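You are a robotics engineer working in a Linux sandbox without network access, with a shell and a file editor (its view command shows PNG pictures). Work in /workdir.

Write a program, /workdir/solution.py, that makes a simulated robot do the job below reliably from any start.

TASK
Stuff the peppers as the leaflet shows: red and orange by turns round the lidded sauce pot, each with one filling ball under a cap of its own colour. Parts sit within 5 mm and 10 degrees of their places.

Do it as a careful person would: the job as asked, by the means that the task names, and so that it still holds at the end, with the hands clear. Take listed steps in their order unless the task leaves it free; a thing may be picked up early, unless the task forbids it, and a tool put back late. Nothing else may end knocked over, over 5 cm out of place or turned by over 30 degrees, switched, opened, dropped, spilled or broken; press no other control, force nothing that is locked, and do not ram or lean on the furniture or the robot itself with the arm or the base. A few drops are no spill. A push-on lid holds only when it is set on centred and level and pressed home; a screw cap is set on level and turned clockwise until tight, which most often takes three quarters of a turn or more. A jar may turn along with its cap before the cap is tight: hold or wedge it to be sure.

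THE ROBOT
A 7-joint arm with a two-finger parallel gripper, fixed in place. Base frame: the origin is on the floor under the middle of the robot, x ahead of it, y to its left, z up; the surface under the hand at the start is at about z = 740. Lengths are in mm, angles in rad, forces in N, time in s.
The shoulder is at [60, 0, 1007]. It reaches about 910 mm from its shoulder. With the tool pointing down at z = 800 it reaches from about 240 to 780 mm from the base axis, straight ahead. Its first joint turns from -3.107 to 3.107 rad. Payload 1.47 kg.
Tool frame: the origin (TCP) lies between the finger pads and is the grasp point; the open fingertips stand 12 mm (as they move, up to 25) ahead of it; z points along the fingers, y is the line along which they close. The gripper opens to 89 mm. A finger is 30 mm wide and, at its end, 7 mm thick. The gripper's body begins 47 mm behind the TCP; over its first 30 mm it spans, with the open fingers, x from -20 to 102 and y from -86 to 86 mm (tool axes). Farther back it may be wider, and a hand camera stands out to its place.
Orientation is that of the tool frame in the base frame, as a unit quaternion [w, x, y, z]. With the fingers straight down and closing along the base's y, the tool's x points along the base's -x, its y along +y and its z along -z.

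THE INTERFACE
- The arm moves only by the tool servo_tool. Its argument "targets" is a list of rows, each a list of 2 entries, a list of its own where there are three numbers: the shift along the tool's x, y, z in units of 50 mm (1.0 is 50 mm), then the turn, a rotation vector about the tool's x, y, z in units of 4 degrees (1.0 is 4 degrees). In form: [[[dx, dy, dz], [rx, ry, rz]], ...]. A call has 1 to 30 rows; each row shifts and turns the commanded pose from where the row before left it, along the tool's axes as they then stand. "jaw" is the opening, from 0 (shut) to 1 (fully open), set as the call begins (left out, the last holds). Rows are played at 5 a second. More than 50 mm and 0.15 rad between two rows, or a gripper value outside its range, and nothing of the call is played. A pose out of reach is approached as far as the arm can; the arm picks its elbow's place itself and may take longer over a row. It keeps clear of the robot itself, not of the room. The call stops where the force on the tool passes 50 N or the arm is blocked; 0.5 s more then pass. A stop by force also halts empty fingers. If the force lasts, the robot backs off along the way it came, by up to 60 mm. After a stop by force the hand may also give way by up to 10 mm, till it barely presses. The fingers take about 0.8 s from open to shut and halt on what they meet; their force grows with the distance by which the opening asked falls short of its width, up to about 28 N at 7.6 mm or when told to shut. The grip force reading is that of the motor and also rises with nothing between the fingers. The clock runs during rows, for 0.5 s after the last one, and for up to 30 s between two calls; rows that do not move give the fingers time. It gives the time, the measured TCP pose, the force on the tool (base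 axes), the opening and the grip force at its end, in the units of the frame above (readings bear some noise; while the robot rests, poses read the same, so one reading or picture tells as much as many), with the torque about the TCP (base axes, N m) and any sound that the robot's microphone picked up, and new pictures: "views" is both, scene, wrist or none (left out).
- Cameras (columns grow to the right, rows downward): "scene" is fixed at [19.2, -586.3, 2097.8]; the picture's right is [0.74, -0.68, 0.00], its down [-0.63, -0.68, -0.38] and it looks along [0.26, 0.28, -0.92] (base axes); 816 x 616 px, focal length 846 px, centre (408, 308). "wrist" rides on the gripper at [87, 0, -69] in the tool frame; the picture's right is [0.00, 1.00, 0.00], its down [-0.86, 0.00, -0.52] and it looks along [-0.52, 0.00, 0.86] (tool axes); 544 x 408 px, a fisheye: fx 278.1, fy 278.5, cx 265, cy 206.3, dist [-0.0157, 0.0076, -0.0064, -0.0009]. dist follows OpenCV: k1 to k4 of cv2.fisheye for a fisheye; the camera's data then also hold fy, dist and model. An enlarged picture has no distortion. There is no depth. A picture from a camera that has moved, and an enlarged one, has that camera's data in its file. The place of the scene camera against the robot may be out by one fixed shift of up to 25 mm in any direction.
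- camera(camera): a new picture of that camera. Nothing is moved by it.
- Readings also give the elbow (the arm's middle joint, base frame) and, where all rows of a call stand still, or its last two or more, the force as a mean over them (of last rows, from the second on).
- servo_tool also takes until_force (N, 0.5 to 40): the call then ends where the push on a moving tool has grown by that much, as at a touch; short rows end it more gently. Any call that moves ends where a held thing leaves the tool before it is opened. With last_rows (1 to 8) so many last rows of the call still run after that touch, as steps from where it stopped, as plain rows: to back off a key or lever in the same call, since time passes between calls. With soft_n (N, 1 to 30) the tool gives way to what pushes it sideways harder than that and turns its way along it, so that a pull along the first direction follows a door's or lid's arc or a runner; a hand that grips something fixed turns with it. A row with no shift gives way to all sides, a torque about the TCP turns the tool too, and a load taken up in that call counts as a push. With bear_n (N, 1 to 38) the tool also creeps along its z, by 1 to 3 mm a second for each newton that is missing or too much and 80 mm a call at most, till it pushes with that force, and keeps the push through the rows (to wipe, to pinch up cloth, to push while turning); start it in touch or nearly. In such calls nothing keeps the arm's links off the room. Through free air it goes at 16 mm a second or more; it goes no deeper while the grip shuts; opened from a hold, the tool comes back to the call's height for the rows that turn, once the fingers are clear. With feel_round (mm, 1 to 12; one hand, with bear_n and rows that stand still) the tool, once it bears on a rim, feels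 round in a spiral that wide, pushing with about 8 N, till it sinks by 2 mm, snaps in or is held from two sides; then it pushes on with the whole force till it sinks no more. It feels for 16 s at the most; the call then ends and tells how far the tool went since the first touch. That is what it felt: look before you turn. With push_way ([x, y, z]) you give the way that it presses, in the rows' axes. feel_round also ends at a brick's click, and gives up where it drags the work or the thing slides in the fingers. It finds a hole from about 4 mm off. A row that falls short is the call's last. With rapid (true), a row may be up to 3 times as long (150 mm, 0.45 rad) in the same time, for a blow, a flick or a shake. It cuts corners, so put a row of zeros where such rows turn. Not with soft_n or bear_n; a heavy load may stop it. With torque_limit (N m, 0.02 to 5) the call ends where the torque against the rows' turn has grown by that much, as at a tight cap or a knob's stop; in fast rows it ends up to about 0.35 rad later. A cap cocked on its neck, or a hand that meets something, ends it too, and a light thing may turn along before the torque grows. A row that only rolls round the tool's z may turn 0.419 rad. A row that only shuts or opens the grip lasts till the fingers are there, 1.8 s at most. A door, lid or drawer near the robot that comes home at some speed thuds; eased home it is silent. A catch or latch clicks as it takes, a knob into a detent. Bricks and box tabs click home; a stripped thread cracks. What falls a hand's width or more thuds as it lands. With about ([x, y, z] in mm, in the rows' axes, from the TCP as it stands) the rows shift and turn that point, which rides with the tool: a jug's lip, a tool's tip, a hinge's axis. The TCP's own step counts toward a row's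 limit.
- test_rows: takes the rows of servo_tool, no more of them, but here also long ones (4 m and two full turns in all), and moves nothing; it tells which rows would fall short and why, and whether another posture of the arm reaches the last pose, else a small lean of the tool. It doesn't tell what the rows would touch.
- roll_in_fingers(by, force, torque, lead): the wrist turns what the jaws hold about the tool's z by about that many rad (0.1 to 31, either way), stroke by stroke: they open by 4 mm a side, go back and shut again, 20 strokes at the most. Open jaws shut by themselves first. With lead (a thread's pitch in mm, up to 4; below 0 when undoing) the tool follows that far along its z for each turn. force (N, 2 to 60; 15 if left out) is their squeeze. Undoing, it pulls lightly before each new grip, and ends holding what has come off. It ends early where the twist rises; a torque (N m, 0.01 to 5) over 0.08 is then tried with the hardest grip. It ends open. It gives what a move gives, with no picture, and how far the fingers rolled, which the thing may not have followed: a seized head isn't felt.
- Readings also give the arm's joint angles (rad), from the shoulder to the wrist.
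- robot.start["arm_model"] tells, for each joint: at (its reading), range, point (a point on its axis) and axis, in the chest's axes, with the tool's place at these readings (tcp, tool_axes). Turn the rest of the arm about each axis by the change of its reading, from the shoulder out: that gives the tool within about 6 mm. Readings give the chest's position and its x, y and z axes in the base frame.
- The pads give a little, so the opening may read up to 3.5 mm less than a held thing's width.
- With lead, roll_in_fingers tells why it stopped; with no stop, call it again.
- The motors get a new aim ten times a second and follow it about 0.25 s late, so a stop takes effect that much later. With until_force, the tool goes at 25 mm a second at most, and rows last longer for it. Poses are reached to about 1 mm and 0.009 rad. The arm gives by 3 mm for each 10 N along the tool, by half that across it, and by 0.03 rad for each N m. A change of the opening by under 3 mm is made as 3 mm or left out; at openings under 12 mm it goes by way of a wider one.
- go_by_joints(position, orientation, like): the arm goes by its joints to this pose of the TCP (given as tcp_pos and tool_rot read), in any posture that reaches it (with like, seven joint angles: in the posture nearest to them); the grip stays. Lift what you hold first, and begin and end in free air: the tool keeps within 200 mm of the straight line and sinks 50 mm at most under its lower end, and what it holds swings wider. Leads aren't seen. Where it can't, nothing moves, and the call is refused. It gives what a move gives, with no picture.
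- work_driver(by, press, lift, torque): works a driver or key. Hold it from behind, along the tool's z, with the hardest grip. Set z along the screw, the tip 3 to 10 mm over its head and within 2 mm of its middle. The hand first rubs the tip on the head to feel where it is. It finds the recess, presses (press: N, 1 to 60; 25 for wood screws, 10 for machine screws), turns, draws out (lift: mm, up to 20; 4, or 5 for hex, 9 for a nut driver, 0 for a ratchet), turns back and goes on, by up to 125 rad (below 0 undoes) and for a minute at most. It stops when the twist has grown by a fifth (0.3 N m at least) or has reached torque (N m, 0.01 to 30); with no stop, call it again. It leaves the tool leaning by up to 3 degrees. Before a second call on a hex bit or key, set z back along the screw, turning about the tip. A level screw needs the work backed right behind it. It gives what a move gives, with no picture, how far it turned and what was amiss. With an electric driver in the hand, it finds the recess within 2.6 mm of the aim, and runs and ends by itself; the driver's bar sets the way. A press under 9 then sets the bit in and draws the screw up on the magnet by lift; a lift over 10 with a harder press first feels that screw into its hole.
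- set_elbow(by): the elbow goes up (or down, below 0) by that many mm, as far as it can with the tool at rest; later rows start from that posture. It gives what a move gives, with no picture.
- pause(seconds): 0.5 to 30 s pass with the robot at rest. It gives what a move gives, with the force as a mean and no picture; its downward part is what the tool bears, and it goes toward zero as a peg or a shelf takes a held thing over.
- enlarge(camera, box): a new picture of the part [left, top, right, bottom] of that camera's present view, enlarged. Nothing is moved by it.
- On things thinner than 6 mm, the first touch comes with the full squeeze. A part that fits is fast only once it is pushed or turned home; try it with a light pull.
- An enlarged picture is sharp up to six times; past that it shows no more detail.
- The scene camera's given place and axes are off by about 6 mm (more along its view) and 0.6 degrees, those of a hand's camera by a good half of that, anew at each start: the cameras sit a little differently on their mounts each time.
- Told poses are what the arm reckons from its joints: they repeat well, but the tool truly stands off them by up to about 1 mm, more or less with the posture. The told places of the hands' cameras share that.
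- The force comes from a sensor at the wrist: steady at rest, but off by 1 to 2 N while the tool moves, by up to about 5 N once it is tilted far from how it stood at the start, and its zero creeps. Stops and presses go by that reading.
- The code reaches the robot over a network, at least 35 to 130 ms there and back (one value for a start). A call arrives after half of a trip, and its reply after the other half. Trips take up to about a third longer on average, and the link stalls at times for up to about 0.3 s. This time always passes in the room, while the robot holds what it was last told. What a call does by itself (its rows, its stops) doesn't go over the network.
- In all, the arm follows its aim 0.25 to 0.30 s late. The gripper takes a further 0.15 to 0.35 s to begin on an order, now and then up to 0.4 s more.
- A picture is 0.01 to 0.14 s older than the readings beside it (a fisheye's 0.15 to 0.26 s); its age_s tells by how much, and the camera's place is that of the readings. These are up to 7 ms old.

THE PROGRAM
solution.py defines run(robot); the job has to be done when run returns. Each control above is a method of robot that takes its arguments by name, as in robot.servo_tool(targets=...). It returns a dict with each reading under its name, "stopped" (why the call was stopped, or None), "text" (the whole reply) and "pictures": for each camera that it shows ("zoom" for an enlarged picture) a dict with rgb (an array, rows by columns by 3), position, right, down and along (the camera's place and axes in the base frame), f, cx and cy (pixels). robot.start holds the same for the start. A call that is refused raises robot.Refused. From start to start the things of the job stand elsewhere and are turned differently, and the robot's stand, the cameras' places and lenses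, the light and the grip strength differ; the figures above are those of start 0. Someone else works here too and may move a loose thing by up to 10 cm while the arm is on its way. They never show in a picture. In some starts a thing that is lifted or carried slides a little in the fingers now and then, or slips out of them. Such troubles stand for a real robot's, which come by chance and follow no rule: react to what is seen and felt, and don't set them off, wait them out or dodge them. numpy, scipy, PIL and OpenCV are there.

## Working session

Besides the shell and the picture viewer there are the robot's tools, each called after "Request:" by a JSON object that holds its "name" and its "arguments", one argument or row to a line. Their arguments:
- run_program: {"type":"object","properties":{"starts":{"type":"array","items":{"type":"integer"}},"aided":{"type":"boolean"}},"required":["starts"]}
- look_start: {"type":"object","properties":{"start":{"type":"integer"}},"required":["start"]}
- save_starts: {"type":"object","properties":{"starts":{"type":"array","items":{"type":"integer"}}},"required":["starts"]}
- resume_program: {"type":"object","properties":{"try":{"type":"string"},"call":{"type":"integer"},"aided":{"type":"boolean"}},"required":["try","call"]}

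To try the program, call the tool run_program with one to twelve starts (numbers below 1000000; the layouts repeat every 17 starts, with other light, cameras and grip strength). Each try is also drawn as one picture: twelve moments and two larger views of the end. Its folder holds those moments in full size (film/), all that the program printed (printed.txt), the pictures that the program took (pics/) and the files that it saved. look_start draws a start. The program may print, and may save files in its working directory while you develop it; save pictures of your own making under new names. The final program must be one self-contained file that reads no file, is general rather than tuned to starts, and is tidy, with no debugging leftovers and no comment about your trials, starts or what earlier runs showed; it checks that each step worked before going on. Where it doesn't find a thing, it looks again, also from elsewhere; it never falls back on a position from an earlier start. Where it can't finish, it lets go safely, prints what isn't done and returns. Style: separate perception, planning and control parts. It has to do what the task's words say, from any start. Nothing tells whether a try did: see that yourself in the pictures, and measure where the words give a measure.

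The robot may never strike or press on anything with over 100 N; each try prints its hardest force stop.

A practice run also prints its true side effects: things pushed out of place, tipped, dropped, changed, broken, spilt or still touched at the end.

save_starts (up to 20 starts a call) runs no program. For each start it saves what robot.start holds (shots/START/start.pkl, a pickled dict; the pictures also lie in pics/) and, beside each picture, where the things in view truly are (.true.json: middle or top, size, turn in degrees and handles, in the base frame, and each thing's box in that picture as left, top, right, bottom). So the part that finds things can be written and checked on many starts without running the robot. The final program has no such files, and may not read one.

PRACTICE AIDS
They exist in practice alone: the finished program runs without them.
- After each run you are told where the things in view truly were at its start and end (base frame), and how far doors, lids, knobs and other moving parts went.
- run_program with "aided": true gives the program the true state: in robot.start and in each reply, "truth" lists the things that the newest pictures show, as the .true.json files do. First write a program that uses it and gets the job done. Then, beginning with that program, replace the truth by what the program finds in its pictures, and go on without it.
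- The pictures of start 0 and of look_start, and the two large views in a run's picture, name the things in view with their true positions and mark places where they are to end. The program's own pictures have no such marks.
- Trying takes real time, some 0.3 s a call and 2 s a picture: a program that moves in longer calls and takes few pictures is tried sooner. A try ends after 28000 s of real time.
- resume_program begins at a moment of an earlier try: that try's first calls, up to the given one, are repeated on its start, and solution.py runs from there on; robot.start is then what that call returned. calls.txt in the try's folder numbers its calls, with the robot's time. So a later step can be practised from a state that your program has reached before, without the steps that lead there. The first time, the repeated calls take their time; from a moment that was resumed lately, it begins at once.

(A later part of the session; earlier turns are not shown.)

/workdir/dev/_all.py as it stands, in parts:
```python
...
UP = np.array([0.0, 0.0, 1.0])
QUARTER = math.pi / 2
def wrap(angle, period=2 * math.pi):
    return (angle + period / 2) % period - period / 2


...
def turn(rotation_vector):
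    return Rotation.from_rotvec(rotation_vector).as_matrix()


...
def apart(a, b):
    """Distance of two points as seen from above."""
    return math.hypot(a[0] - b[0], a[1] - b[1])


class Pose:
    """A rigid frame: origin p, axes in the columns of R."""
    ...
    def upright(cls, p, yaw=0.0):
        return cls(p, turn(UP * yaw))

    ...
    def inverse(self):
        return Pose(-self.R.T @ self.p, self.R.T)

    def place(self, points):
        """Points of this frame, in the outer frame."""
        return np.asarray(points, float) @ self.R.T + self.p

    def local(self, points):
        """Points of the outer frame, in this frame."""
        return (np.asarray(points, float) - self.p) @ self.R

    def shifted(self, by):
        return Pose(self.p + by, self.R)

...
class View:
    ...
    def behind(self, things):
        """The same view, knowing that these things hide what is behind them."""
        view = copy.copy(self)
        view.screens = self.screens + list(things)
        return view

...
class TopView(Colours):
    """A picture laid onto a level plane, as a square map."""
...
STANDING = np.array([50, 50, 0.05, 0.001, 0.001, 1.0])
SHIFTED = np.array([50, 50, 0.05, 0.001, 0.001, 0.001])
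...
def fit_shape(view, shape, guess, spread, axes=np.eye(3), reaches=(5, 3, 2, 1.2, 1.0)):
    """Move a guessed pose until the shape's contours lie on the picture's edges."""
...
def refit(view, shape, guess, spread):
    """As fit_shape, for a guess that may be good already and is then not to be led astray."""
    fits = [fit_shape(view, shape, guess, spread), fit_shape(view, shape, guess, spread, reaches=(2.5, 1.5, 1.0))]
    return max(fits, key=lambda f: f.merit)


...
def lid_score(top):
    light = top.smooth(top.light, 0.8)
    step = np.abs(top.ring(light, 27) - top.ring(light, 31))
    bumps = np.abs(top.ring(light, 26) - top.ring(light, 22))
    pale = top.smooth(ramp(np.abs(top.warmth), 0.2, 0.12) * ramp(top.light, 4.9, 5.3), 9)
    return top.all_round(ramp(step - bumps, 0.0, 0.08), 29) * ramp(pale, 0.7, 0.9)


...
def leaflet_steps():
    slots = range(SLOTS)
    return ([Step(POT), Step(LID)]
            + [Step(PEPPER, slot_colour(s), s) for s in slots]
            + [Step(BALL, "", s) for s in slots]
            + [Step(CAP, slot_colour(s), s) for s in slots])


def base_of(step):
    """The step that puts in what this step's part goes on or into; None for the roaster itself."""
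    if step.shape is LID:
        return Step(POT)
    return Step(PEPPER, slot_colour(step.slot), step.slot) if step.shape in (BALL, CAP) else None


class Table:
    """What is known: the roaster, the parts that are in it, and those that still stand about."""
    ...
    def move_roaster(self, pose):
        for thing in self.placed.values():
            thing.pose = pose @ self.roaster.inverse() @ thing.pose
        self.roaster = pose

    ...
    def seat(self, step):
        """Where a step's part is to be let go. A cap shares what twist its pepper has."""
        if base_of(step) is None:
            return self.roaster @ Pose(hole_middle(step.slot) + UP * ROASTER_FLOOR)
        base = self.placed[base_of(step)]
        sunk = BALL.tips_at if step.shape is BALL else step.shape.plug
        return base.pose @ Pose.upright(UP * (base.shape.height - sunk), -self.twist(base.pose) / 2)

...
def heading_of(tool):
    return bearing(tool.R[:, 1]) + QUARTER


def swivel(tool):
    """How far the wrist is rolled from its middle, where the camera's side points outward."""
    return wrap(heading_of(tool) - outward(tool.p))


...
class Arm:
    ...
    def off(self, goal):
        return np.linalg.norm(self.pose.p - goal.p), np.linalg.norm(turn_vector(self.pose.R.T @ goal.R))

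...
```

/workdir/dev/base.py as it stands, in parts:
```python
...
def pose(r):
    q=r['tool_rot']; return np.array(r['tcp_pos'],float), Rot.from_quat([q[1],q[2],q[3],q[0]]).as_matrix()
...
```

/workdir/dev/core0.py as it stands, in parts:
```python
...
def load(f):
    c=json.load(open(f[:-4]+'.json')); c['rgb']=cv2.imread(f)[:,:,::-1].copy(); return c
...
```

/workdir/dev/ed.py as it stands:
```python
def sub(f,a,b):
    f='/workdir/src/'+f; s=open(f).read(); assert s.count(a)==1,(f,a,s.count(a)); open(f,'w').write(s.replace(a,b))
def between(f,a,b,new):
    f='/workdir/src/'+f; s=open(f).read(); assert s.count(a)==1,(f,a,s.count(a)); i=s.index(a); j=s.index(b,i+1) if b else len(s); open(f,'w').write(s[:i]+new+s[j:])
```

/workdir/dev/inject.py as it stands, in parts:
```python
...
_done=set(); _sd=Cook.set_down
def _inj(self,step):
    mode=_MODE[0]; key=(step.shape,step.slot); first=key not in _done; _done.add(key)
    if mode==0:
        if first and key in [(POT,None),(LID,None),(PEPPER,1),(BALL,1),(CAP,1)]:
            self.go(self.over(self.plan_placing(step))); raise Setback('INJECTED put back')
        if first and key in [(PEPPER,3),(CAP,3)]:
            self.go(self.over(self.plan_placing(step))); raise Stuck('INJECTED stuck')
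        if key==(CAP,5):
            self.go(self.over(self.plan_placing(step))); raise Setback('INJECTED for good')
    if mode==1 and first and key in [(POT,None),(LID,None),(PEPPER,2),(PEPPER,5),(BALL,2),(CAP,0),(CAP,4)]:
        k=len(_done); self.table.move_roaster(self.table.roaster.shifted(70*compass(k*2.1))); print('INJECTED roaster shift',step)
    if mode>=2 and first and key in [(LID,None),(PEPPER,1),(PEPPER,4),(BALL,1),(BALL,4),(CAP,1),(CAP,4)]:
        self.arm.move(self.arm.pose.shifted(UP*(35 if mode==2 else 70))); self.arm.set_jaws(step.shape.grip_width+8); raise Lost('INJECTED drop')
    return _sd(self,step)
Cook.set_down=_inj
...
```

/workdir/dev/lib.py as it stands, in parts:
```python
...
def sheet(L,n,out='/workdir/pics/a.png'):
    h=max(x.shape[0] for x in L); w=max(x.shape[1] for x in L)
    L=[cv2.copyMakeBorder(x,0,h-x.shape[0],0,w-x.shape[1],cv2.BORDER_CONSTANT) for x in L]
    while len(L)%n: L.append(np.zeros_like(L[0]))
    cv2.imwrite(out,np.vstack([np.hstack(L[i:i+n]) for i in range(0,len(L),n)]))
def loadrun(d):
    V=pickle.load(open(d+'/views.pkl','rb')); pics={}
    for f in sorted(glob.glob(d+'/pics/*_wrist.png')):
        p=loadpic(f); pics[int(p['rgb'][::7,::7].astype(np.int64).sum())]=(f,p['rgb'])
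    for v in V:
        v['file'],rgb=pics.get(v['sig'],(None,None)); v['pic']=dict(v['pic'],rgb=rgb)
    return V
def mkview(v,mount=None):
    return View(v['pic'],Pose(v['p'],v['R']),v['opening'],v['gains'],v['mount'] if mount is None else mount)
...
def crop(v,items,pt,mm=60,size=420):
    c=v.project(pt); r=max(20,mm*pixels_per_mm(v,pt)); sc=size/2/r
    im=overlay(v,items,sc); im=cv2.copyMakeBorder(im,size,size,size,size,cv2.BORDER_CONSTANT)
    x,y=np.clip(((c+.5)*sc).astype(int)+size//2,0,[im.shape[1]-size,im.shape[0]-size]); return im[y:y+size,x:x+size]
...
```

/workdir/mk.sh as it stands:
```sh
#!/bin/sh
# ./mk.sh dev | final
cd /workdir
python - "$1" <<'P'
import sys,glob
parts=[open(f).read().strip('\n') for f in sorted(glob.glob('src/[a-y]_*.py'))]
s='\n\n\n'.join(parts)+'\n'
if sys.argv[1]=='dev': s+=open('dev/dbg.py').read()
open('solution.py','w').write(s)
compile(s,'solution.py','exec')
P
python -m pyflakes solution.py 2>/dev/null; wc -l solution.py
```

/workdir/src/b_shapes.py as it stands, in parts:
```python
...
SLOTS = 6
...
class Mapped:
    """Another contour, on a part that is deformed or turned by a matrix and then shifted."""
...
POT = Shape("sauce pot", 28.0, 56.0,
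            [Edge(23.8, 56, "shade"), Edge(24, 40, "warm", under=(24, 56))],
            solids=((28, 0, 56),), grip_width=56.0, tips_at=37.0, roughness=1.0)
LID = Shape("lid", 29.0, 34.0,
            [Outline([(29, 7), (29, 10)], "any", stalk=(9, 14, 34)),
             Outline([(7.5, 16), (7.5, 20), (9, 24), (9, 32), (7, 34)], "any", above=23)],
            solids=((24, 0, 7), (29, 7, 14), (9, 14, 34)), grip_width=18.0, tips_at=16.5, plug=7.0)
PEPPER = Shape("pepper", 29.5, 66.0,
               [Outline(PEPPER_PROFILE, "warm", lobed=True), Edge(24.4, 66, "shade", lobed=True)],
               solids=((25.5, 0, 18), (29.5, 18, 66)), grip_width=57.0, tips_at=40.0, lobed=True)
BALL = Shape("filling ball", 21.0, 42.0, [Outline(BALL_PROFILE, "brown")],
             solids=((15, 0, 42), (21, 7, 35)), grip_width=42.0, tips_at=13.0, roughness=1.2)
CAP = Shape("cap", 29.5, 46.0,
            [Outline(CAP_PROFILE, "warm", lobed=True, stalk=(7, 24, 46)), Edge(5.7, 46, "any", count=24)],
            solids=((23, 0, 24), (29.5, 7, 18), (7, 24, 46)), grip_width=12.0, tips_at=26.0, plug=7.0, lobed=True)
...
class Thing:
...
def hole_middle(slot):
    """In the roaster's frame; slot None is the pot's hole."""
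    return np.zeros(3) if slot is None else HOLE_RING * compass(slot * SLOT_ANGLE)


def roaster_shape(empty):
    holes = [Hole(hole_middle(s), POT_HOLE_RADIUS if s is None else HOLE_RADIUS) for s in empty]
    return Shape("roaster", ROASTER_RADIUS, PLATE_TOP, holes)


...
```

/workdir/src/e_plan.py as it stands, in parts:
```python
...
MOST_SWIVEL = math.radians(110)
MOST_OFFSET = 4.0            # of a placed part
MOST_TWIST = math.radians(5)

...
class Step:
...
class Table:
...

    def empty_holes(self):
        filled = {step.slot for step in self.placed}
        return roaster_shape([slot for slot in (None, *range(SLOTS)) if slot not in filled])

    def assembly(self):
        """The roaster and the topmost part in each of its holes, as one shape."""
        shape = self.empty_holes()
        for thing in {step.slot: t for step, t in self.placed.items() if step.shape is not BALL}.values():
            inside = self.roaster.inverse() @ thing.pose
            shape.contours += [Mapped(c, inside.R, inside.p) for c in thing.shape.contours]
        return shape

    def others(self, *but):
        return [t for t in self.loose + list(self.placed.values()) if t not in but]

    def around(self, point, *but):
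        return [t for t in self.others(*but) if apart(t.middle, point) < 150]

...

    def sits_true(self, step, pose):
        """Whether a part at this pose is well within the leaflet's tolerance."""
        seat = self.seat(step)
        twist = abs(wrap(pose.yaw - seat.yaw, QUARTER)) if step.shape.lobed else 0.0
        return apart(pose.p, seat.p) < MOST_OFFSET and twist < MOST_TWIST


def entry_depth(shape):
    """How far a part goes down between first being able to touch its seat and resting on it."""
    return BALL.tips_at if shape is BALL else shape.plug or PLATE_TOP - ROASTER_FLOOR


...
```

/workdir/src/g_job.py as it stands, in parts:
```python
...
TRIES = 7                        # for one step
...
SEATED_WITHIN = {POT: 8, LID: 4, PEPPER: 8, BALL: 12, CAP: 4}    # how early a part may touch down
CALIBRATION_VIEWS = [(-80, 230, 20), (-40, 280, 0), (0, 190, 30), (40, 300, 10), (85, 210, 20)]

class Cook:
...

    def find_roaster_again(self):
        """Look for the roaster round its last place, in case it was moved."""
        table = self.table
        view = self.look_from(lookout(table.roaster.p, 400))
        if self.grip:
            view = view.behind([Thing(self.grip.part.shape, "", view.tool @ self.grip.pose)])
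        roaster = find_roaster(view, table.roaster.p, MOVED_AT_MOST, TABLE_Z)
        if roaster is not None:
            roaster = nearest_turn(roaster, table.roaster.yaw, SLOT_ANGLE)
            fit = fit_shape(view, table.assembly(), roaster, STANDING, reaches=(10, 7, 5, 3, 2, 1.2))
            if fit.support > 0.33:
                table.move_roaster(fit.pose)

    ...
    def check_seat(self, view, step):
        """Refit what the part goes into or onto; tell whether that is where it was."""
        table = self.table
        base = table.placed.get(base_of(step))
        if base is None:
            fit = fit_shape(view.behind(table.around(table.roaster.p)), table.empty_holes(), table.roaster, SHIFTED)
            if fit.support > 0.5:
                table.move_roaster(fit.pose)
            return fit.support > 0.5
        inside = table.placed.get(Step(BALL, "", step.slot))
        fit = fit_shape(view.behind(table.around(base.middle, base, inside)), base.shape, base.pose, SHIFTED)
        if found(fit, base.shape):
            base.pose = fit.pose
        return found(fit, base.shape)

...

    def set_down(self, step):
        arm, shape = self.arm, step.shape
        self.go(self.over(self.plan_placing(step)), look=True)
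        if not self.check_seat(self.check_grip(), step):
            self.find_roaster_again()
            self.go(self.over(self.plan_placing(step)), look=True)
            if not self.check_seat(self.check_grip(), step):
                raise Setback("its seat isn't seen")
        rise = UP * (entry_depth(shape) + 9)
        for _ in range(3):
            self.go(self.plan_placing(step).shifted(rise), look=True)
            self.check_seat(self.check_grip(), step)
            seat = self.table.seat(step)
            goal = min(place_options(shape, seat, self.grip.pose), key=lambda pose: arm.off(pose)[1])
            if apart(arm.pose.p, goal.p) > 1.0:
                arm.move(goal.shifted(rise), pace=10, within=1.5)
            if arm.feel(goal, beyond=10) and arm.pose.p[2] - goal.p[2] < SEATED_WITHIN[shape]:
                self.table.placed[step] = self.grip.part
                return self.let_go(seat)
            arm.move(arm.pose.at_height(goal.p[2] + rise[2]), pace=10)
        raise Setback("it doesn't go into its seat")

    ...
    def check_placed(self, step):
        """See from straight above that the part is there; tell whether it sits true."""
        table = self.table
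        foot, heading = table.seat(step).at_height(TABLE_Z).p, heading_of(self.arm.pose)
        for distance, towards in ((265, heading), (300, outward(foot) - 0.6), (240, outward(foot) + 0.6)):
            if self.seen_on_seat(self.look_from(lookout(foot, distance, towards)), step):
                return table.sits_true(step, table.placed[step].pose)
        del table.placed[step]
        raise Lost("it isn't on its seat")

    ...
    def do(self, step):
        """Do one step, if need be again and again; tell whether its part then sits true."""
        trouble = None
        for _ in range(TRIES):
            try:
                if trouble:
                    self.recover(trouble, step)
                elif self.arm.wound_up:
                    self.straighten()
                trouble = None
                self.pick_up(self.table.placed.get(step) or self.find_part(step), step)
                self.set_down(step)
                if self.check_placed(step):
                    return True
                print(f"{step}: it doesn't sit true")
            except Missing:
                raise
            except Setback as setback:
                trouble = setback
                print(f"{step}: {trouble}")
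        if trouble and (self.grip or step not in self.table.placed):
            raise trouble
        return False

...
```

Request:
{"name": "run_program", "arguments": {
  "starts": [0,1,5,8],
  "aided": true
}}

```text
start 0: the program ran to its end; ended at 1033 s after 347 calls; force stops 0; side effects: none; picture: runs/017_start0/film.png
truly, at the start (base frame, mm): pepper roaster middle [440.0, -166.0, 758.0], turned -90.0 degrees; red hollow pepper middle [275.0, 213.0, 777.0], turned -86.0 degrees; red pepper cap middle [440.0, 141.0, 767.0], turned -86.0 degrees; filling ball middle [315.0, -407.0, 765.0], turned -86.0 degrees; orange hollow pepper middle [281.0, 131.0, 777.0], turned -49.0 degrees; orange pepper cap middle [435.0, 223.0, 767.0], turned -33.0 degrees; filling ball middle [321.0, -485.0, 765.0], turned -25.0 degrees; red hollow pepper middle [286.0, 49.0, 777.0], turned -12.0 degrees; red pepper cap middle [515.0, 228.0, 767.0], turned 20.0 degrees; filling ball middle [326.0, -563.0, 765.0], turned 36.0 degrees; orange hollow pepper middle [360.0, 136.0, 777.0], turned 25.0 degrees; orange pepper cap middle [445.0, 59.0, 767.0], turned 73.0 degrees; filling ball middle [390.0, -402.0, 765.0], turned 97.0 degrees; red hollow pepper middle [355.0, 218.0, 777.0], turned 62.0 degrees; red pepper cap middle [525.0, 64.0, 767.0], turned 126.0 degrees; filling ball middle [395.0, -479.0, 765.0], turned 158.0 degrees
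truly, at the end (base frame, mm): pepper roaster middle [440.0, -166.0, 758.0], turned -90.0 degrees; red hollow pepper middle [369.0, -126.0, 778.0], turned -92.0 degrees; red pepper cap middle [512.0, -127.0, 827.0], turned -91.0 degrees; orange hollow pepper middle [367.0, -206.0, 778.0], turned -91.0 degrees; orange pepper cap middle [432.0, 222.0, 767.0], turned -37.0 degrees; red hollow pepper middle [439.0, -248.0, 778.0], turned -91.0 degrees; red pepper cap middle [368.0, -126.0, 827.0], turned 0.0 degrees; filling ball middle [367.0, -207.0, 777.0], turned 66.0 degrees; orange hollow pepper middle [440.0, -84.0, 778.0], turned 1.0 degrees; orange pepper cap middle [510.0, -205.0, 827.0], turned -1.0 degrees; red hollow pepper middle [512.0, -128.0, 778.0], turned 91.0 degrees; red pepper cap middle [437.0, -248.0, 827.0], turned 89.0 degrees; orange hollow pepper middle [511.0, -207.0, 778.0], turned 0.0 degrees; orange pepper cap middle [439.0, -83.0, 827.0], turned 179.0 degrees; sauce pot middle [440.0, -168.0, 773.0], turned -64.0 degrees; sauce pot lid middle [440.0, -168.0, 812.0], turned -63.0 degrees
sauce pot in the middle: INJECTED put back
lid in the middle: INJECTED put back
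orange pepper in place 2: INJECTED put back
orange pepper in place 4: INJECTED stuck
red pepper in place 5: it isn't where it was a moment ago
filling ball in place 2: INJECTED put back
orange cap in place 2: INJECTED put back
orange cap in place 4: INJECTED stuck
orange cap in place 6: INJECTED for good
orange cap in place 6: INJECTED for good
orange cap in place 6: INJECTED for good
orange cap in place 6: INJECTED for good
orange cap in place 6: INJECTED for good
orange cap in place 6: INJECTED for good
orange cap in place 6: INJECTED for good
Stopped: INJECTED for good.
Not done: orange cap in place 6.
real 681 cpu 59 views 171

start 1: the program ran to its end; ended at 679 s after 248 calls; force stops 0; side effects: none; picture: runs/017_start1/film.png
truly, at the start (base frame, mm): pepper roaster middle [421.0, 328.0, 758.0], turned -41.0 degrees; red hollow pepper middle [34.0, 495.0, 777.0], turned -41.0 degrees; red pepper cap middle [201.0, 562.0, 767.0], turned -41.0 degrees; filling ball middle [504.0, 77.0, 765.0], turned -39.0 degrees; orange hollow pepper middle [95.0, 441.0, 777.0], turned -4.0 degrees; orange pepper cap middle [139.0, 616.0, 767.0], turned 12.0 degrees; filling ball middle [565.0, 28.0, 765.0], turned 22.0 degrees; red hollow pepper middle [157.0, 387.0, 777.0], turned 33.0 degrees; red pepper cap middle [191.0, 676.0, 767.0], turned 65.0 degrees; filling ball middle [625.0, -21.0, 765.0], turned 83.0 degrees; orange hollow pepper middle [148.0, 502.0, 777.0], turned 70.0 degrees; orange pepper cap middle [262.0, 508.0, 767.0], turned 118.0 degrees; filling ball middle [552.0, 135.0, 765.0], turned 144.0 degrees; red hollow pepper middle [86.0, 556.0, 777.0], turned 107.0 degrees; red pepper cap middle [315.0, 568.0, 767.0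], turned 171.0 degrees; filling ball middle [612.0, 86.0, 765.0], turned -155.0 degrees
truly, at the end (base frame, mm): pepper roaster middle [421.0, 328.0, 758.0], turned -41.0 degrees; red hollow pepper middle [342.0, 301.0, 778.0], turned -132.0 degrees; red pepper cap middle [437.0, 407.0, 827.0], turned -40.0 degrees; orange hollow pepper middle [403.0, 248.0, 778.0], turned -44.0 degrees; orange pepper cap middle [403.0, 246.0, 827.0], turned -42.0 degrees; red hollow pepper middle [481.0, 274.0, 778.0], turned -41.0 degrees; red pepper cap middle [342.0, 299.0, 827.0], turned 49.0 degrees; orange hollow pepper middle [358.0, 382.0, 778.0], turned 50.0 degrees; orange pepper cap middle [497.0, 353.0, 827.0], turned 49.0 degrees; red hollow pepper middle [438.0, 407.0, 778.0], turned 144.0 degrees; red pepper cap middle [482.0, 271.0, 827.0], turned 143.0 degrees; orange hollow pepper middle [499.0, 354.0, 778.0], turned 50.0 degrees; orange pepper cap middle [358.0, 380.0, 827.0], turned -131.0 degrees; sauce pot lid middle [421.0, 327.0, 812.0], turned -13.0 degrees; pepper leaflet middle [602.0, 533.0, 873.0], turned -41.0 degrees; steel filling tray middle [641.0, 121.0, 746.0], turned -39.0 degrees
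INJECTED roaster shift sauce pot in the middle
INJECTED roaster shift lid in the middle
INJECTED roaster shift red pepper in place 3
red pepper in place 5: it doesn't sit true
INJECTED roaster shift orange pepper in place 6
INJECTED roaster shift filling ball in place 3
INJECTED roaster shift red cap in place 1
INJECTED roaster shift red cap in place 5
Done: the pot is lidded and the six peppers are stuffed and capped.
real 508 cpu 53 views 151

start 5: the program ran to its end; ended at 749 s after 277 calls; force stops 0; side effects: none; picture: runs/017_start5/film.png
truly, at the start (base frame, mm): pepper roaster middle [490.0, -19.0, 758.0], turned -86.0 degrees; red hollow pepper middle [325.0, 363.0, 777.0], turned -86.0 degrees; red pepper cap middle [490.0, 291.0, 767.0], turned -86.0 degrees; filling ball middle [363.0, -289.0, 765.0], turned -78.0 degrees; orange hollow pepper middle [331.0, 281.0, 777.0], turned -49.0 degrees; orange pepper cap middle [485.0, 373.0, 767.0], turned -33.0 degrees; filling ball middle [379.0, -365.0, 765.0], turned -17.0 degrees; red hollow pepper middle [336.0, 199.0, 777.0], turned -12.0 degrees; red pepper cap middle [565.0, 378.0, 767.0], turned 20.0 degrees; filling ball middle [395.0, -442.0, 765.0], turned 44.0 degrees; orange hollow pepper middle [410.0, 286.0, 777.0], turned 25.0 degrees; orange pepper cap middle [495.0, 209.0, 767.0], turned 73.0 degrees; filling ball middle [437.0, -274.0, 765.0], turned 105.0 degrees; red hollow pepper middle [405.0, 368.0, 777.0], turned 62.0 degrees; red pepper cap middle [575.0, 214.0, 767.0], turned 126.0 degrees; filling ball middle [453.0, -350.0, 765.0], turned 166.0 degrees
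truly, at the end (base frame, mm): pepper roaster middle [490.0, -19.0, 758.0], turned -86.0 degrees; red hollow pepper middle [419.0, 17.0, 778.0], turned -175.0 degrees; red pepper cap middle [558.0, 27.0, 827.0], turned -86.0 degrees; orange hollow pepper middle [423.0, -64.0, 778.0], turned -86.0 degrees; orange pepper cap middle [423.0, -65.0, 827.0], turned -86.0 degrees; red hollow pepper middle [497.0, -100.0, 778.0], turned -87.0 degrees; red pepper cap middle [419.0, 17.0, 827.0], turned 8.0 degrees; orange hollow pepper middle [485.0, 64.0, 778.0], turned 4.0 degrees; orange pepper cap middle [564.0, -56.0, 827.0], turned 5.0 degrees; red hollow pepper middle [557.0, 27.0, 778.0], turned 96.0 degrees; red pepper cap middle [498.0, -99.0, 827.0], turned 95.0 degrees; orange hollow pepper middle [564.0, -55.0, 778.0], turned 6.0 degrees; orange pepper cap middle [483.0, 63.0, 827.0], turned -177.0 degrees; sauce pot lid middle [490.0, -21.0, 812.0], turned -51.0 degrees; pepper leaflet middle [753.0, 2.0, 873.0], turned -86.0 degrees; grey pepper tray middle [450.0, 288.0, 746.0], turned -86.0 degrees
lid in the middle: INJECTED drop
orange pepper in place 2: INJECTED drop
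orange pepper in place 4: it isn't where it was a moment ago
red pepper in place 5: INJECTED drop
filling ball in place 2: INJECTED drop
filling ball in place 5: INJECTED drop
orange cap in place 2: INJECTED drop
red cap in place 5: INJECTED drop
Done: the pot is lidded and the six peppers are stuffed and capped.
real 542 cpu 56 views 155

start 8: the program ran to its end; ended at 745 s after 275 calls; force stops 0; side effects: none; picture: runs/017_start8/film.png
truly, at the start (base frame, mm): pepper roaster middle [429.0, 35.0, 758.0], turned -86.0 degrees; red hollow pepper middle [282.0, 410.0, 777.0], turned -89.0 degrees; red pepper cap middle [443.0, 330.0, 767.0], turned -89.0 degrees; filling ball middle [375.0, -210.0, 765.0], turned -100.0 degrees; orange hollow pepper middle [283.0, 328.0, 777.0], turned -52.0 degrees; orange pepper cap middle [442.0, 412.0, 767.0], turned -36.0 degrees; filling ball middle [362.0, -287.0, 765.0], turned -39.0 degrees; red hollow pepper middle [284.0, 246.0, 777.0], turned -15.0 degrees; red pepper cap middle [522.0, 412.0, 767.0], turned 17.0 degrees; filling ball middle [349.0, -364.0, 765.0], turned 22.0 degrees; orange hollow pepper middle [363.0, 329.0, 777.0], turned 22.0 degrees; orange pepper cap middle [444.0, 248.0, 767.0], turned 70.0 degrees; filling ball middle [449.0, -222.0, 765.0], turned 83.0 degrees; red hollow pepper middle [362.0, 411.0, 777.0], turned 59.0 degrees; red pepper cap middle [524.0, 248.0, 767.0], turned 123.0 degrees; filling ball middle [436.0, -299.0, 765.0], turned 144.0 degrees
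truly, at the end (base frame, mm): pepper roaster middle [429.0, 35.0, 758.0], turned -86.0 degrees; red hollow pepper middle [356.0, 71.0, 778.0], turned -177.0 degrees; red pepper cap middle [496.0, 79.0, 827.0], turned -87.0 degrees; orange hollow pepper middle [360.0, -11.0, 778.0], turned -85.0 degrees; orange pepper cap middle [361.0, -11.0, 827.0], turned -86.0 degrees; red hollow pepper middle [434.0, -47.0, 778.0], turned -87.0 degrees; red pepper cap middle [356.0, 72.0, 827.0], turned 1.0 degrees; orange hollow pepper middle [424.0, 116.0, 778.0], turned 4.0 degrees; orange pepper cap middle [501.0, -3.0, 827.0], turned 4.0 degrees; red hollow pepper middle [497.0, 78.0, 778.0], turned 95.0 degrees; red pepper cap middle [432.0, -48.0, 827.0], turned 95.0 degrees; orange hollow pepper middle [501.0, -1.0, 778.0], turned 4.0 degrees; orange pepper cap middle [424.0, 115.0, 827.0], turned -177.0 degrees; sauce pot lid middle [428.0, 34.0, 812.0], turned -52.0 degrees; pepper leaflet middle [701.0, 36.0, 873.0], turned -87.0 degrees; grey pepper tray middle [403.0, 329.0, 746.0], turned -89.0 degrees
lid in the middle: INJECTED drop
orange pepper in place 2: INJECTED drop
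red pepper in place 5: INJECTED drop
filling ball in place 2: INJECTED drop
filling ball in place 5: INJECTED drop
orange cap in place 2: INJECTED drop
red cap in place 5: INJECTED drop
Done: the pot is lidded and the six peppers are stuffed and capped.
real 521 cpu 53 views 155
```

```bash
cd /workdir && cat > dev/ends.py <<'P'
exec(open('/workdir/dev/lib.py').read())
A={}
for d in sys.argv[1:]:
    V=pickle.load(open(d+'/views.pkl','rb'))
    r=[t for v in V for t in (v['truth'] or []) if t['name']=='pepper roaster'][-1]
    F=Pose.upright([*r['centre'][:2],740],np.radians(r['yaw'])); last={}
    for v in V:
        for t in v['truth'] or []:
            k='cap' if 'cap' in t['name'] else 'pep' if 'hollow' in t['name'] else None
            if k and 'centre' in t and t.get('tilt',0)<20:
                l=F.local(t['centre'])
                for s in range(6):
                    if apart(l,hole_middle(s))<12 and abs(t['centre'][2]-(827 if k=='cap' else 778))<2.5: last[k,s]=(l-hole_middle(s),np.degrees(wrap(np.radians(t['yaw']-r['yaw']),QUARTER)),t.get('tilt'))
    for (k,s),x in last.items(): A.setdefault(k,[]).append((np.hypot(*x[0][:2]),x[1],x[2] or 0,*x[0][:2],s))
    for s in range(6):
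        if ('cap',s) in last and ('pep',s) in last:
            e=last['cap',s][0]-last['pep',s][0]; A.setdefault('rel',[]).append((np.hypot(*e[:2]),last['cap',s][1]-last['pep',s][1],0,*e[:2],s))
for k,a in A.items():
    a=np.array(a); print(k,len(a),'off mean/95/max',a[:,0].mean().round(1),np.percentile(a[:,0],95).round(1),a[:,0].max().round(1),'yaw sd/max',a[:,1].std().round(1),abs(a[:,1]).max().round(),'tilt',a[:,2].max(),'mean xy',a[:,3:5].mean(0),'sd',a[:,3:5].std(0))
    print('   by slot',[a[a[:,5]==s,3:5].mean(0).round(1).tolist() for s in range(6)])
P
python dev/ends.py runs/013_* runs/014_* runs/016_*
```

```text
pep 165 off mean/95/max 1.6 2.9 3.8 yaw sd/max 1.6 5.0 tilt 0.0 mean xy [-0.24 -0.42] sd [1.22 1.15]
   by slot [[0.2, -0.5], [-0.3, -0.4], [0.6, 0.5], [-1.2, 0.1], [-0.7, -1.3], [-0.0, -1.0]]
cap 159 off mean/95/max 2.1 3.7 5.4 yaw sd/max 1.8 8.0 tilt 0.0 mean xy [ 0.34 -1.14] sd [1.26 1.49]
   by slot [[0.9, -1.8], [0.1, -0.7], [1.0, 0.3], [-1.6, -0.5], [-0.2, -1.7], [0.2, -1.9]]
rel 136 off mean/95/max 1.3 2.8 3.2 yaw sd/max 1.8 7.0 tilt 0.0 mean xy [ 0.46 -0.71] sd [0.92 0.91]
   by slot [[0.7, -1.3], [0.3, -0.4], [0.4, -0.3], [-0.1, -0.9], [0.5, -0.4], [0.3, -0.9]]
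```

```bash
cd /workdir && cat > dev/chain.py <<'P'
exec(open('/workdir/dev/lib.py').read())
import re
KEY={'pepper':'hollow','cap':'cap'}
def truth_near(v,key,m,r=25):
    T=[t for t in (v['truth'] or []) if key in t['name'] and 'centre' in t and np.linalg.norm(m-t['centre'])<r]
    return np.array(T[0]['centre'],float) if T else None
A={}
for d in sys.argv[1:]:
    V=pickle.load(open(d+'/views.pkl','rb'))
    r=[t for v in V for t in (v['truth'] or []) if t['name']=='pepper roaster'][-1]
    F=Pose.upright([*r['centre'][:2],740],np.radians(r['yaw']))
    for st in leaflet_steps():
        if st.shape not in (PEPPER,CAP): continue
        K=[k for k,v in enumerate(V) if v['step']==str(st) and 'check_grip' in v['by']]
        if not K or K[-1]+1>=len(V): continue
        v,w=V[K[-1]],V[K[-1]+1]; tool=Pose(v['p'],v['R']); H=Pose.upright((0,0,0),heading_of(tool)); sh=st.shape
        hole=F.place(hole_middle(st.slot))
        held=[f for f in v['fits'] if f[0]==sh.name and f[4]=='check'][0]; seat=[f for f in v['fits'] if f[4]=='check_seat'][0]
        m=held[1]+UP*sh.height/2; th=truth_near(v,KEY[sh.name],m)
        if sh is PEPPER: se=Pose(seat[1],seat[2]).place(hole_middle(st.slot)); ts=hole
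        else: se=seat[1]; ts=truth_near(v,'hollow',se+UP*33)
        chk=[f for f in w['fits'] if f[0]==sh.name]
        if not chk: continue
        te=truth_near(w,KEY[sh.name],chk[0][1]+UP*sh.height/2)
        if th is None or ts is None or te is None: continue
        e=lambda a,b: H.local(a-b)[:2]
        A.setdefault(sh.name,{}).setdefault(d,[]).append(np.r_[e(m,th),e(se,ts),e(te,ts),e(te,se),e(chk[0][1],te),e(te,hole),e(chk[0][1],se)])
for k,D in A.items():
    a=np.vstack(list(D.values())); m=np.array([np.mean(x,0) for x in D.values()]); wi=np.vstack([np.array(x)-np.mean(x,0) for x in D.values()])
    print(k,len(a))
    for i,n in enumerate(['held est-true','seat est-true','end-true seat','end-seat est','check est-true','end-hole','check-seat est']): print(f'  {n:16}',a[:,2*i:2*i+2].mean(0),'sd',a[:,2*i:2*i+2].std(0),'between runs',m[:,2*i:2*i+2].std(0),'within',wi[:,2*i:2*i+2].std(0))
P
python dev/chain.py runs/013_* runs/014_* runs/016_*
```

```text
pepper 60
  held est-true    [0.83 0.07] sd [0.84 0.73] between runs [0.62 0.44] within [0.57 0.58]
  seat est-true    [-0.25 -0.1 ] sd [1.03 0.98] between runs [0.63 0.49] within [0.82 0.85]
  end-true seat    [-0.94 -0.2 ] sd [1.16 0.92] between runs [0.66 0.33] within [0.95 0.86]
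  end-seat est     [-0.7 -0.1] sd [0.95 1.06] between runs [0.62 0.68] within [0.72 0.82]
  check est-true   [-0.38  0.36] sd [0.85 0.76] between runs [0.5  0.43] within [0.68 0.62]
  end-hole         [-0.94 -0.2 ] sd [1.16 0.92] between runs [0.66 0.33] within [0.95 0.86]
  check-seat est   [-1.07  0.27] sd [1.02 0.72] between runs [0.63 0.51] within [0.79 0.51]
cap 48
  held est-true    [0.4  0.17] sd [0.78 0.98] between runs [0.63 0.9 ] within [0.46 0.38]
  seat est-true    [-0.79 -0.43] sd [0.85 1.18] between runs [0.66 0.9 ] within [0.54 0.77]
  end-true seat    [-0.81 -0.7 ] sd [0.83 0.97] between runs [0.32 0.46] within [0.76 0.85]
  end-seat est     [-0.02 -0.27] sd [0.85 1.05] between runs [0.64 0.95] within [0.56 0.46]
  check est-true   [-0.09  0.62] sd [0.74 1.12] between runs [0.57 1.03] within [0.47 0.45]
  end-hole         [-1.52 -0.76] sd [1.73 1.25] between runs [0.67 0.54] within [1.6  1.12]
  check-seat est   [-0.1   0.36] sd [0.55 0.5 ] between runs [0.32 0.33] within [0.45 0.37]
```

```bash
cd /workdir && cat > dev/bias.py <<'P'
exec(open('/workdir/dev/lib.py').read())
A={}
for d in sys.argv[1:]:
    V=pickle.load(open(d+'/views.pkl','rb'))
    r=[t for v in V for t in (v['truth'] or []) if t['name']=='pepper roaster'][-1]
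    F=Pose.upright([*r['centre'][:2],740],np.radians(r['yaw'])); last={}
    Z={CAP:827,PEPPER:778,POT:773,LID:812}
    for v in V:
        for t in v['truth'] or []:
            n=t['name']; k=CAP if 'cap' in n else PEPPER if 'hollow' in n else LID if 'lid' in n else POT if 'pot' in n else None
            if k and 'centre' in t:
                for s in [None,*range(6)]:
                    if apart(F.place(hole_middle(s)),t['centre'])<12 and abs(t['centre'][2]-Z[k])<2.5: last[k,s]=np.array(t['centre'],float)
    for st in leaflet_steps():
        K=[k for k,v in enumerate(V) if v['step']==str(st) and 'check_grip' in v['by']]
        if not K or (st.shape,st.slot) not in last: continue
        v=V[K[-1]]; tool=Pose(v['p'],v['R']); H=Pose.upright((0,0,0),heading_of(tool))
        b=base_of(st); ref=F.place(hole_middle(st.slot)) if b is None else last.get((b.shape,b.slot))
        if ref is None: continue
        A.setdefault(st.shape.name,[]).append([*H.local(last[st.shape,st.slot]-ref)[:2],swivel(tool),180-np.degrees(tool.tilt)])
for k,a in A.items():
    a=np.array(a); print(k,len(a),'mean',a[:,:2].mean(0),'sd',a[:,:2].std(0))
    for n,m in (('swivel<-.4',a[:,2]<-.4),('mid',abs(a[:,2])<=.4),('>.4',a[:,2]>.4),('lean>3',a[:,3]>3)):
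        if m.sum()>4: print('    ',n,m.sum(),a[m,:2].mean(0),a[m,:2].std(0))
P
python dev/bias.py runs/013_* runs/014_* runs/016_*
```

```text
pepper 165 mean [-0.77 -0.04] sd [1.18 1.03]
     swivel<-.4 45 [-0.76  0.22] [1.21 1.19]
     mid 79 [-0.91  0.12] [1.18 0.89]
     >.4 41 [-0.52 -0.63] [1.08 0.84]
cap 136 mean [-0.67 -0.56] sd [0.84 0.95]
     mid 120 [-0.66 -0.55] [0.88 0.97]
     >.4 13 [-0.82 -0.75] [0.48 0.72]
     lean>3 10 [-0.65 -0.89] [0.6  0.84]
```

```bash
cd /workdir && cat > /tmp/t23.py <<'P'
exec(open('/workdir/dev/lib.py').read())
from multiprocessing import Pool
def one(d):
    V=loadrun(d); out=[]
    r=[t for v in V for t in (v['truth'] or []) if t['name']=='pepper roaster'][-1]
    F=Pose.upright([*r['centre'][:2],740],np.radians(r['yaw']))
    f0=[f for v in V for f in v['fits'] if f[4]=='check_seat'][0]
    tb=Table(Pose(f0[1],f0[2]))
    for st in leaflet_steps():
        K=[k for k,v in enumerate(V) if v['step']==str(st) and 'check_placed' in v['by']]
        if st.shape is BALL or not K: continue
        v=mkview(V[K[-1]]); f=V[K[-1]]['fits'][0]; part=Thing(st.shape,st.colour,Pose(f[1],f[2]))
        old=tb.roaster
        filled={s.slot for s in tb.placed}|{st.slot}
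        sh=roaster_shape([s for s in (None,*range(6)) if s not in filled])
        for th in {s.slot:t for s,t in tb.placed.items() if s.slot!=st.slot}.values():
            i=tb.roaster.inverse()@th.pose; sh.contours+=[Mapped(c,i.R,i.p) for c in th.shape.contours]
        fit=fit_shape(v.behind([part]),sh,tb.roaster,SHIFTED,reaches=(3,2,1.2,1))
        tb.move_roaster(fit.pose); tb.placed[st]=part
        key={PEPPER:'hollow',CAP:'cap'}.get(st.shape)
        T=[t for w in V[K[-1]:K[-1]+3] for t in (w['truth'] or []) if key and key in t['name'] and np.linalg.norm(part.middle-t['centre'])<10]
        if T:
            tr=F.local(T[0]['centre'])[:2]
            out.append([st.shape is CAP,st.slot,*(tb.roaster.local(part.pose.p)[:2]-tr),*(Pose(f0[1],f0[2]).local(part.pose.p)[:2]-tr),fit.support,*(tr-hole_middle(st.slot)[:2])])
    return out
with Pool(2) as P: a=np.array(sum(P.map(one,sys.argv[1:]),[]),float)
for c in (0,1):
    b=a[a[:,0]==c]; print(c,len(b),'same view',b[:,2:4].mean(0),b[:,2:4].std(0),'first roaster',b[:,4:6].mean(0),b[:,4:6].std(0),'sup',b[:,6].min(),'true',b[:,7:].std(0))
P
python /tmp/t23.py runs/016_*
```

```text
0 61 same view [-0.37  0.29] [0.52 0.58] first roaster [-0.36  0.14] [0.83 0.65] sup 0.6475095785440613 true [1.11 1.14]
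1 60 same view [-0.82  0.72] [0.6  0.83] first roaster [-0.49  0.36] [0.88 0.76] sup 0.5691964285714286 true [1.2  1.79]
```

```bash
cd /workdir && python - <<'P'
exec(open('dev/ed.py').read())
between('e_plan.py','    def empty_holes(self):','    def others(self','''    def empty_holes(self):
        filled = {step.slot for step in self.placed}
        return roaster_shape([slot for slot in (None, *range(SLOTS)) if slot not in filled])

    def assembly(self, *but):
        """The roaster and the topmost part in each of its holes, but for some holes, as one shape."""
        shape = self.empty_holes()
        tops = {step.slot: t for step, t in self.placed.items() if step.shape is not BALL and step.slot not in but}
        for thing in tops.values():
            inside = self.roaster.inverse() @ thing.pose
            shape.contours += [Mapped(c, inside.R, inside.p) for c in thing.shape.contours]
        return shape

''')
between('e_plan.py','    def sits_true(self','\n\ndef entry_depth','''    def offset(self, step):
        """How far a placed part is off the axis of its hole."""
        return (self.placed[step].pose.p - self.roaster.place(hole_middle(step.slot))) * [1, 1, 0]

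    def sits_true(self, step):
        """Whether a placed part is so well within the tolerance that what goes on it can be too."""
        twist = wrap(self.placed[step].pose.yaw - self.seat(step).yaw, QUARTER) if step.shape.lobed else 0.0
        return np.linalg.norm(self.offset(step)) < MOST_OFFSET[step.shape] and abs(twist) < MOST_TWIST
''')
sub('e_plan.py','MOST_OFFSET = 4.0            # of a placed part\n','MOST_OFFSET = {POT: 3.0, LID: 4.0, PEPPER: 2.5, BALL: math.inf, CAP: 3.8}\n')
sub('g_job.py','''        if base is None:
            fit = fit_shape(view.behind(table.around(table.roaster.p)), table.empty_holes(), table.roaster, SHIFTED)
            if fit.support > 0.5:
                table.move_roaster(fit.pose)
            return fit.support > 0.5
''','''        if base is None:
            return self.follow_roaster(view.behind(table.around(table.roaster.p)), table.empty_holes())
''')
sub('g_job.py','''    def find_roaster_again(self):''','''    def follow_roaster(self, view, shape):
        """Refit the roaster, so that it and whatever else is measured in this view agree."""
        fit = refit(view, shape, self.table.roaster, SHIFTED)
        if fit.support > 0.5:
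            self.table.move_roaster(fit.pose)
        return fit.support > 0.5

    def find_roaster_again(self):''')
sub('g_job.py','''        inside = table.placed.get(Step(BALL, "", step.slot))
        view = view.behind(table.around(part.middle, part, base, inside))
''','''        self.follow_roaster(view.behind([part]), table.assembly(step.slot))
        inside = table.placed.get(Step(BALL, "", step.slot))
        view = view.behind(table.around(part.middle, part, base, inside))
''')
sub('g_job.py','return table.sits_true(step, table.placed[step].pose)','return table.sits_true(step)')
sub('g_job.py','def set_down(self, step):','def set_down(self, step, nudge):')
sub('g_job.py','''key=lambda pose: arm.off(pose)[1])
''','''key=lambda pose: arm.off(pose)[1])
            goal = goal.shifted(nudge + turn(UP * heading_of(goal)) @ AIM.get(shape, np.zeros(3)))
''')
sub('g_job.py','CALIBRATION_VIEWS =','''AIM = {PEPPER: (0.8, 0, 0), CAP: (0.7, 0.4, 0)}    # offsets of the slanted sighting, along and across the heading
CALIBRATION_VIEWS =''')
sub('g_job.py','''        trouble = None
        for _ in range(TRIES):''','''        trouble, nudge = None, np.zeros(3)
        for _ in range(TRIES):''')
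sub('g_job.py','self.set_down(step)\n','self.set_down(step, nudge)\n')
sub('g_job.py','''                print(f"{step}: it doesn't sit true")
''','''                print(f"{step}: it doesn't sit true")
                nudge = np.clip(nudge - 0.3 * self.table.offset(step), -1.2, 1.2)
''')
P
./mk.sh dev; sed -i 's/def _inj(self,step):/def _inj(self,step,*a):/; s/return _sd(self,step)/return _sd(self,step,*a)/' dev/inject.py; grep -E 'seen_on_seat/fit_any_yaw (lid|sauce)' runs/016_*/log.txt | sed 's/.*yaw \(lid\|sauce\)/\1/' | awk '{print}' | cut -c1-150 | sed 's/tool \[[^]]*\]//' | head -40; grep -A1 SURVEY runs/016_start26/log.txt | cut -c1-420; grep -B1 -A12 'STEP lid' runs/016_start26/log.txt | cut -c1-130 | head -8
```

```text
1609 solution.py
sauce pot [489.2 -20.5 745. ] yaw -93 tilt 0.0 sup 1.00/72  
lid [488.5 -20.1 794. ] yaw -97 tilt 0.0 sup 0.80/144  
lid [488.  -20.2 794. ] yaw -90 tilt 0.0 sup 0.74/144  
sauce pot [445.  -17.8 745. ] yaw -89 tilt 0.0 sup 1.00/72  
lid [445.3 -17.3 794. ] yaw -96 tilt 0.0 sup 0.81/144  
lid [445.4 -17.8 794. ] yaw -93 tilt 0.0 sup 0.66/144  
sauce pot [487.8 320.7 745. ] yaw -40 tilt 0.0 sup 1.00/72  
lid [488.2 321.8 794. ] yaw -48 tilt 0.0 sup 0.73/144  
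lid [488.7 321.6 794. ] yaw -47 tilt 0.0 sup 0.70/144  
sauce pot [429.   35.7 745. ] yaw -87 tilt 0.0 sup 1.00/72  
lid [429.4  35.8 794. ] yaw -92 tilt 0.0 sup 0.77/144  
lid [429.2  36.6 794. ] yaw -93 tilt 0.0 sup 0.79/144  
sauce pot [432.4  35.  745. ] yaw -95 tilt 0.0 sup 1.00/72  
lid [432.9  34.7 794. ] yaw -98 tilt 0.0 sup 0.88/144  
lid [432.4  34.6 794. ] yaw -94 tilt 0.0 sup 0.85/144  
sauce pot [398.4 364.3 745. ] yaw -51 tilt 0.0 sup 1.00/72  
lid [396.9 362.3 794. ] yaw -51 tilt 0.0 sup 0.86/144  
lid [397.5 361.9 794. ] yaw -51 tilt 0.0 sup 0.74/144  
sauce pot [489.5 -14.1 745. ] yaw -86 tilt 0.0 sup 1.00/72  
lid [489.8 -14.8 794. ] yaw -94 tilt 0.0 sup 0.79/144  
lid [489.5 -15.  794. ] yaw -93 tilt 0.0 sup 0.80/144  
sauce pot [463.5 -65.9 745. ] yaw -94 tilt 0.0 sup 1.00/72  
lid [464.9 -64.9 794. ] yaw -103 tilt 0.0 sup 0.90/144  
lid [465.3 -65.4 794. ] yaw -95 tilt 0.0 sup 0.81/144  
sauce pot [439.5 -71.8 745. ] yaw -95 tilt 0.0 sup 1.00/72  
lid [439.2 -71.7 794. ] yaw -98 tilt 0.0 sup 0.78/144  
lid [439.4 -72.1 794. ] yaw -96 tilt 0.0 sup 0.80/144  
sauce pot [520.5 352.9 745. ] yaw -49 tilt 0.0 sup 1.00/72  
lid [520.1 353.3 794. ] yaw -54 tilt 0.0 sup 0.83/144  
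lid [520.6 352.6 794. ] yaw -48 tilt 0.0 sup 0.78/144  
sauce pot [409.3 -69.  745. ] yaw -86 tilt 0.0 sup 0.99/72  
lid [409.  -68.5 794. ] yaw -96 tilt 0.0 sup 0.82/144  
lid [408.8 -69.4 794. ] yaw -94 tilt 0.0 sup 0.76/144  
sauce pot [430.6  33.1 745. ] yaw -85 tilt 0.0 sup 1.00/72  
lid [430.6  33.9 794. ] yaw -89 tilt 0.0 sup 0.72/144  
lid [430.4  33.5 794. ] yaw -90 tilt 0.0 sup 0.74/144  
SURVEY mount [ 0.5 -3.5  4.6] [-0.51, -0.0, 0.23] roaster [432.3  34.9 740. ] -87.1
    [('fil', [456, -400]), ('rcap', [564, 428]), ('fil', [433, -244]), ('opep', [410, 337]), ('rpep', [405, 418]), ('rcap', [490, 341]), ('opep', [415, 255]), ('ocap', [484, 424]), ('ocap', [495, 260]), ('fil', [445, -322]), ('sau', [555, -251]), ('fil', [382, -410]), ('fil', [360, -255]), ('opep', [330, 332]), ('rpep', [325, 413]), ('fil', [371, -333]), ('rpep', [336, 250]), ('ocap', [569, 346]), ('rcap', [574, 265]
--
SURVEY mount [ 0.5 -3.5  4.6] [-0.51, -0.0, 0.23] roaster [432.5  35.2 740. ] -87.1
    [('fil', [456, -399]), ('rcap', [564, 428]), ('fil', [434, -245]), ('opep', [410, 337]), ('rpep', [405, 418]), ('rcap', [490, 341]), ('opep', [415, 255]), ('ocap', [484, 424]), ('ocap', [495, 260]), ('fil', [445, -322]), ('fil', [382, -410]), ('fil', [360, -255]), ('opep', [330, 332]), ('rpep', [325, 413]), ('fil', [371, -333]), ('rpep', [336, 250]), ('ocap', [569, 346]), ('rcap', [574, 265]), ('lid', [572, -360]
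    seen_on_seat/fit_any_yaw sauce pot [432.4  35.  745. ] yaw -95 tilt 0.0 sup 1.00/72 tool [ -3.6   0.6 173.3] 
STEP lid in the middle
  t=91 move/play/call [391.8 408.9 980.1] tilt 14 j [0.7 0.2 0. ] open 88.7 g 0.0 F [0.2, -0.7, 0.8]  
  view 17 ['look_from', 'sightings', 'survey']
  t=93 move/play/call [393.8 263.6 979.8] tilt 14 j [ 0.6  0.1 -0. ] open 88.7 g 0.0 F [0.3, -0.4, 1.0]  
  view 18 ['look_from', 'sightings', 'survey']
  t=98 move/play/call [ 414.8 -198.4  980.2] tilt 14 j [-0.1 -0.4  0.2] open 88.7 g 0.0 F [-1.1, 0.0, -0.1]  
  view 19 ['look_from', 'sightings', 'survey']
```

```bash
cd /workdir && cat > /tmp/t24.py <<'P'
exec(open('/workdir/dev/lib.py').read())
from multiprocessing import Pool
def one(d):
    V=loadrun(d)
    K=[k for k,v in enumerate(V) if v['step'].startswith('lid') and any(f[4]=='fit_on_floor' for f in v['fits'])]
    c=V[K[-1]]['fits'][0][1]; out=[]; ims=[]
    for k in [k for k in range(K[-1]) if ('survey' in V[k]['by'] and apart(V[k]['p'],c)<330 and V[k]['step']=='') or k==K[-1]-1]:
        v=mkview(V[k]); top=TopView(v,c,40,753); S=lid_score(top); sc=S[np.linalg.norm(top.points-c,axis=-1)<15].max()
        f=fit_shape(v,LID,Pose(c+[1,1,0]),STANDING); out.append(f'{sc:.2f}/{f.support:.2f}/{f.shown}')
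        if sc<0.7 or f.support<0.6: ims.append(crop(v,[],c+UP*10,50,200))
    return d[-7:]+' '+' '.join(out)+f" | {V[K[-1]]['fits'][0][3]:.2f}",ims
with Pool(2) as P: R=P.map(one,sys.argv[1:])
print('\n'.join(r[0] for r in R)); sheet(sum([r[1] for r in R],[]),8)
P
python /tmp/t24.py runs/013_* runs/014_* runs/016_*
```

```text
_start1 0.94/0.90/127 0.97/0.84/130 1.00/0.83/144 | 0.79
_start2 0.79/0.74/91 0.78/0.60/144 0.99/0.83/144 | 0.97
_start3 0.81/0.71/107 0.81/0.67/130 1.00/0.83/144 | 0.97
_start4 0.83/0.71/103 0.88/0.60/128 1.00/0.83/144 | 0.91
_start5 1.00/0.94/126 1.00/0.87/139 1.00/0.83/144 | 0.80
_start6 0.73/0.81/124 0.78/0.60/129 1.00/0.83/144 | 0.83
_start7 0.89/0.65/115 0.83/0.72/144 1.00/0.82/144 | 0.89
_start8 0.83/0.86/80 0.85/0.61/139 1.00/0.91/144 | 0.79
start10 1.00/0.93/127 1.00/0.86/138 1.00/0.88/144 | 0.74
start11 0.94/0.83/123 0.86/0.71/137 1.00/0.85/144 | 0.70
start12 0.65/1.00/43 0.88/0.56/126 1.00/0.85/144 | 0.84
start13 0.44/1.00/26 0.86/0.66/124 1.00/0.85/144 | 0.81
start15 0.84/0.71/107 0.85/0.60/126 1.00/0.81/144 | 0.78
start16 0.77/0.83/124 0.83/0.66/127 1.00/0.85/144 | 0.96
start17 0.86/0.91/126 0.81/0.66/128 1.00/0.84/144 | 0.90
start18 0.89/0.94/127 0.93/0.88/130 1.00/0.86/144 | 0.80
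start19 0.92/0.72/104 0.84/0.74/144 1.00/0.85/144 | 0.87
start20 0.89/0.72/110 0.84/0.58/132 1.00/0.78/144 | 0.97
start21 0.78/0.97/59 0.86/0.55/126 1.00/0.86/144 | 0.88
_start9 0.72/0.96/51 0.85/0.59/128 1.00/0.85/144 | 0.81
start22 0.96/0.93/125 0.97/0.89/134 0.62/0.63/106 1.00/0.83/144 | 0.82
start23 0.73/0.67/123 0.86/0.62/128 1.00/0.86/144 | 0.88
start24 0.92/0.84/98 0.78/0.62/136 1.00/0.79/144 | 0.93
start25 0.74/0.63/111 0.79/0.57/140 1.00/0.81/144 | 0.83
start26 0.62/0.97/38 0.87/0.53/127 1.00/0.88/144 | 0.82
start27 1.00/0.93/129 1.00/0.83/135 1.00/0.81/144 | 0.89
start28 0.86/0.77/124 0.81/0.66/133 1.00/0.84/144 | 0.83
start29 0.65/0.98/45 0.89/0.71/126 0.86/0.79/144 1.00/0.88/144 | 0.88
start30 0.44/1.00/23 0.75/0.63/124 1.00/0.76/144 1.00/0.85/144 | 0.96
start31 0.98/0.91/127 1.00/0.81/135 1.00/0.83/144 | 0.94
start32 0.88/0.70/115 0.79/0.54/127 0.72/0.75/144 1.00/0.85/144 | 0.83
_start9 0.73/0.98/52 0.88/0.70/128 1.00/0.85/144 | 0.75
```

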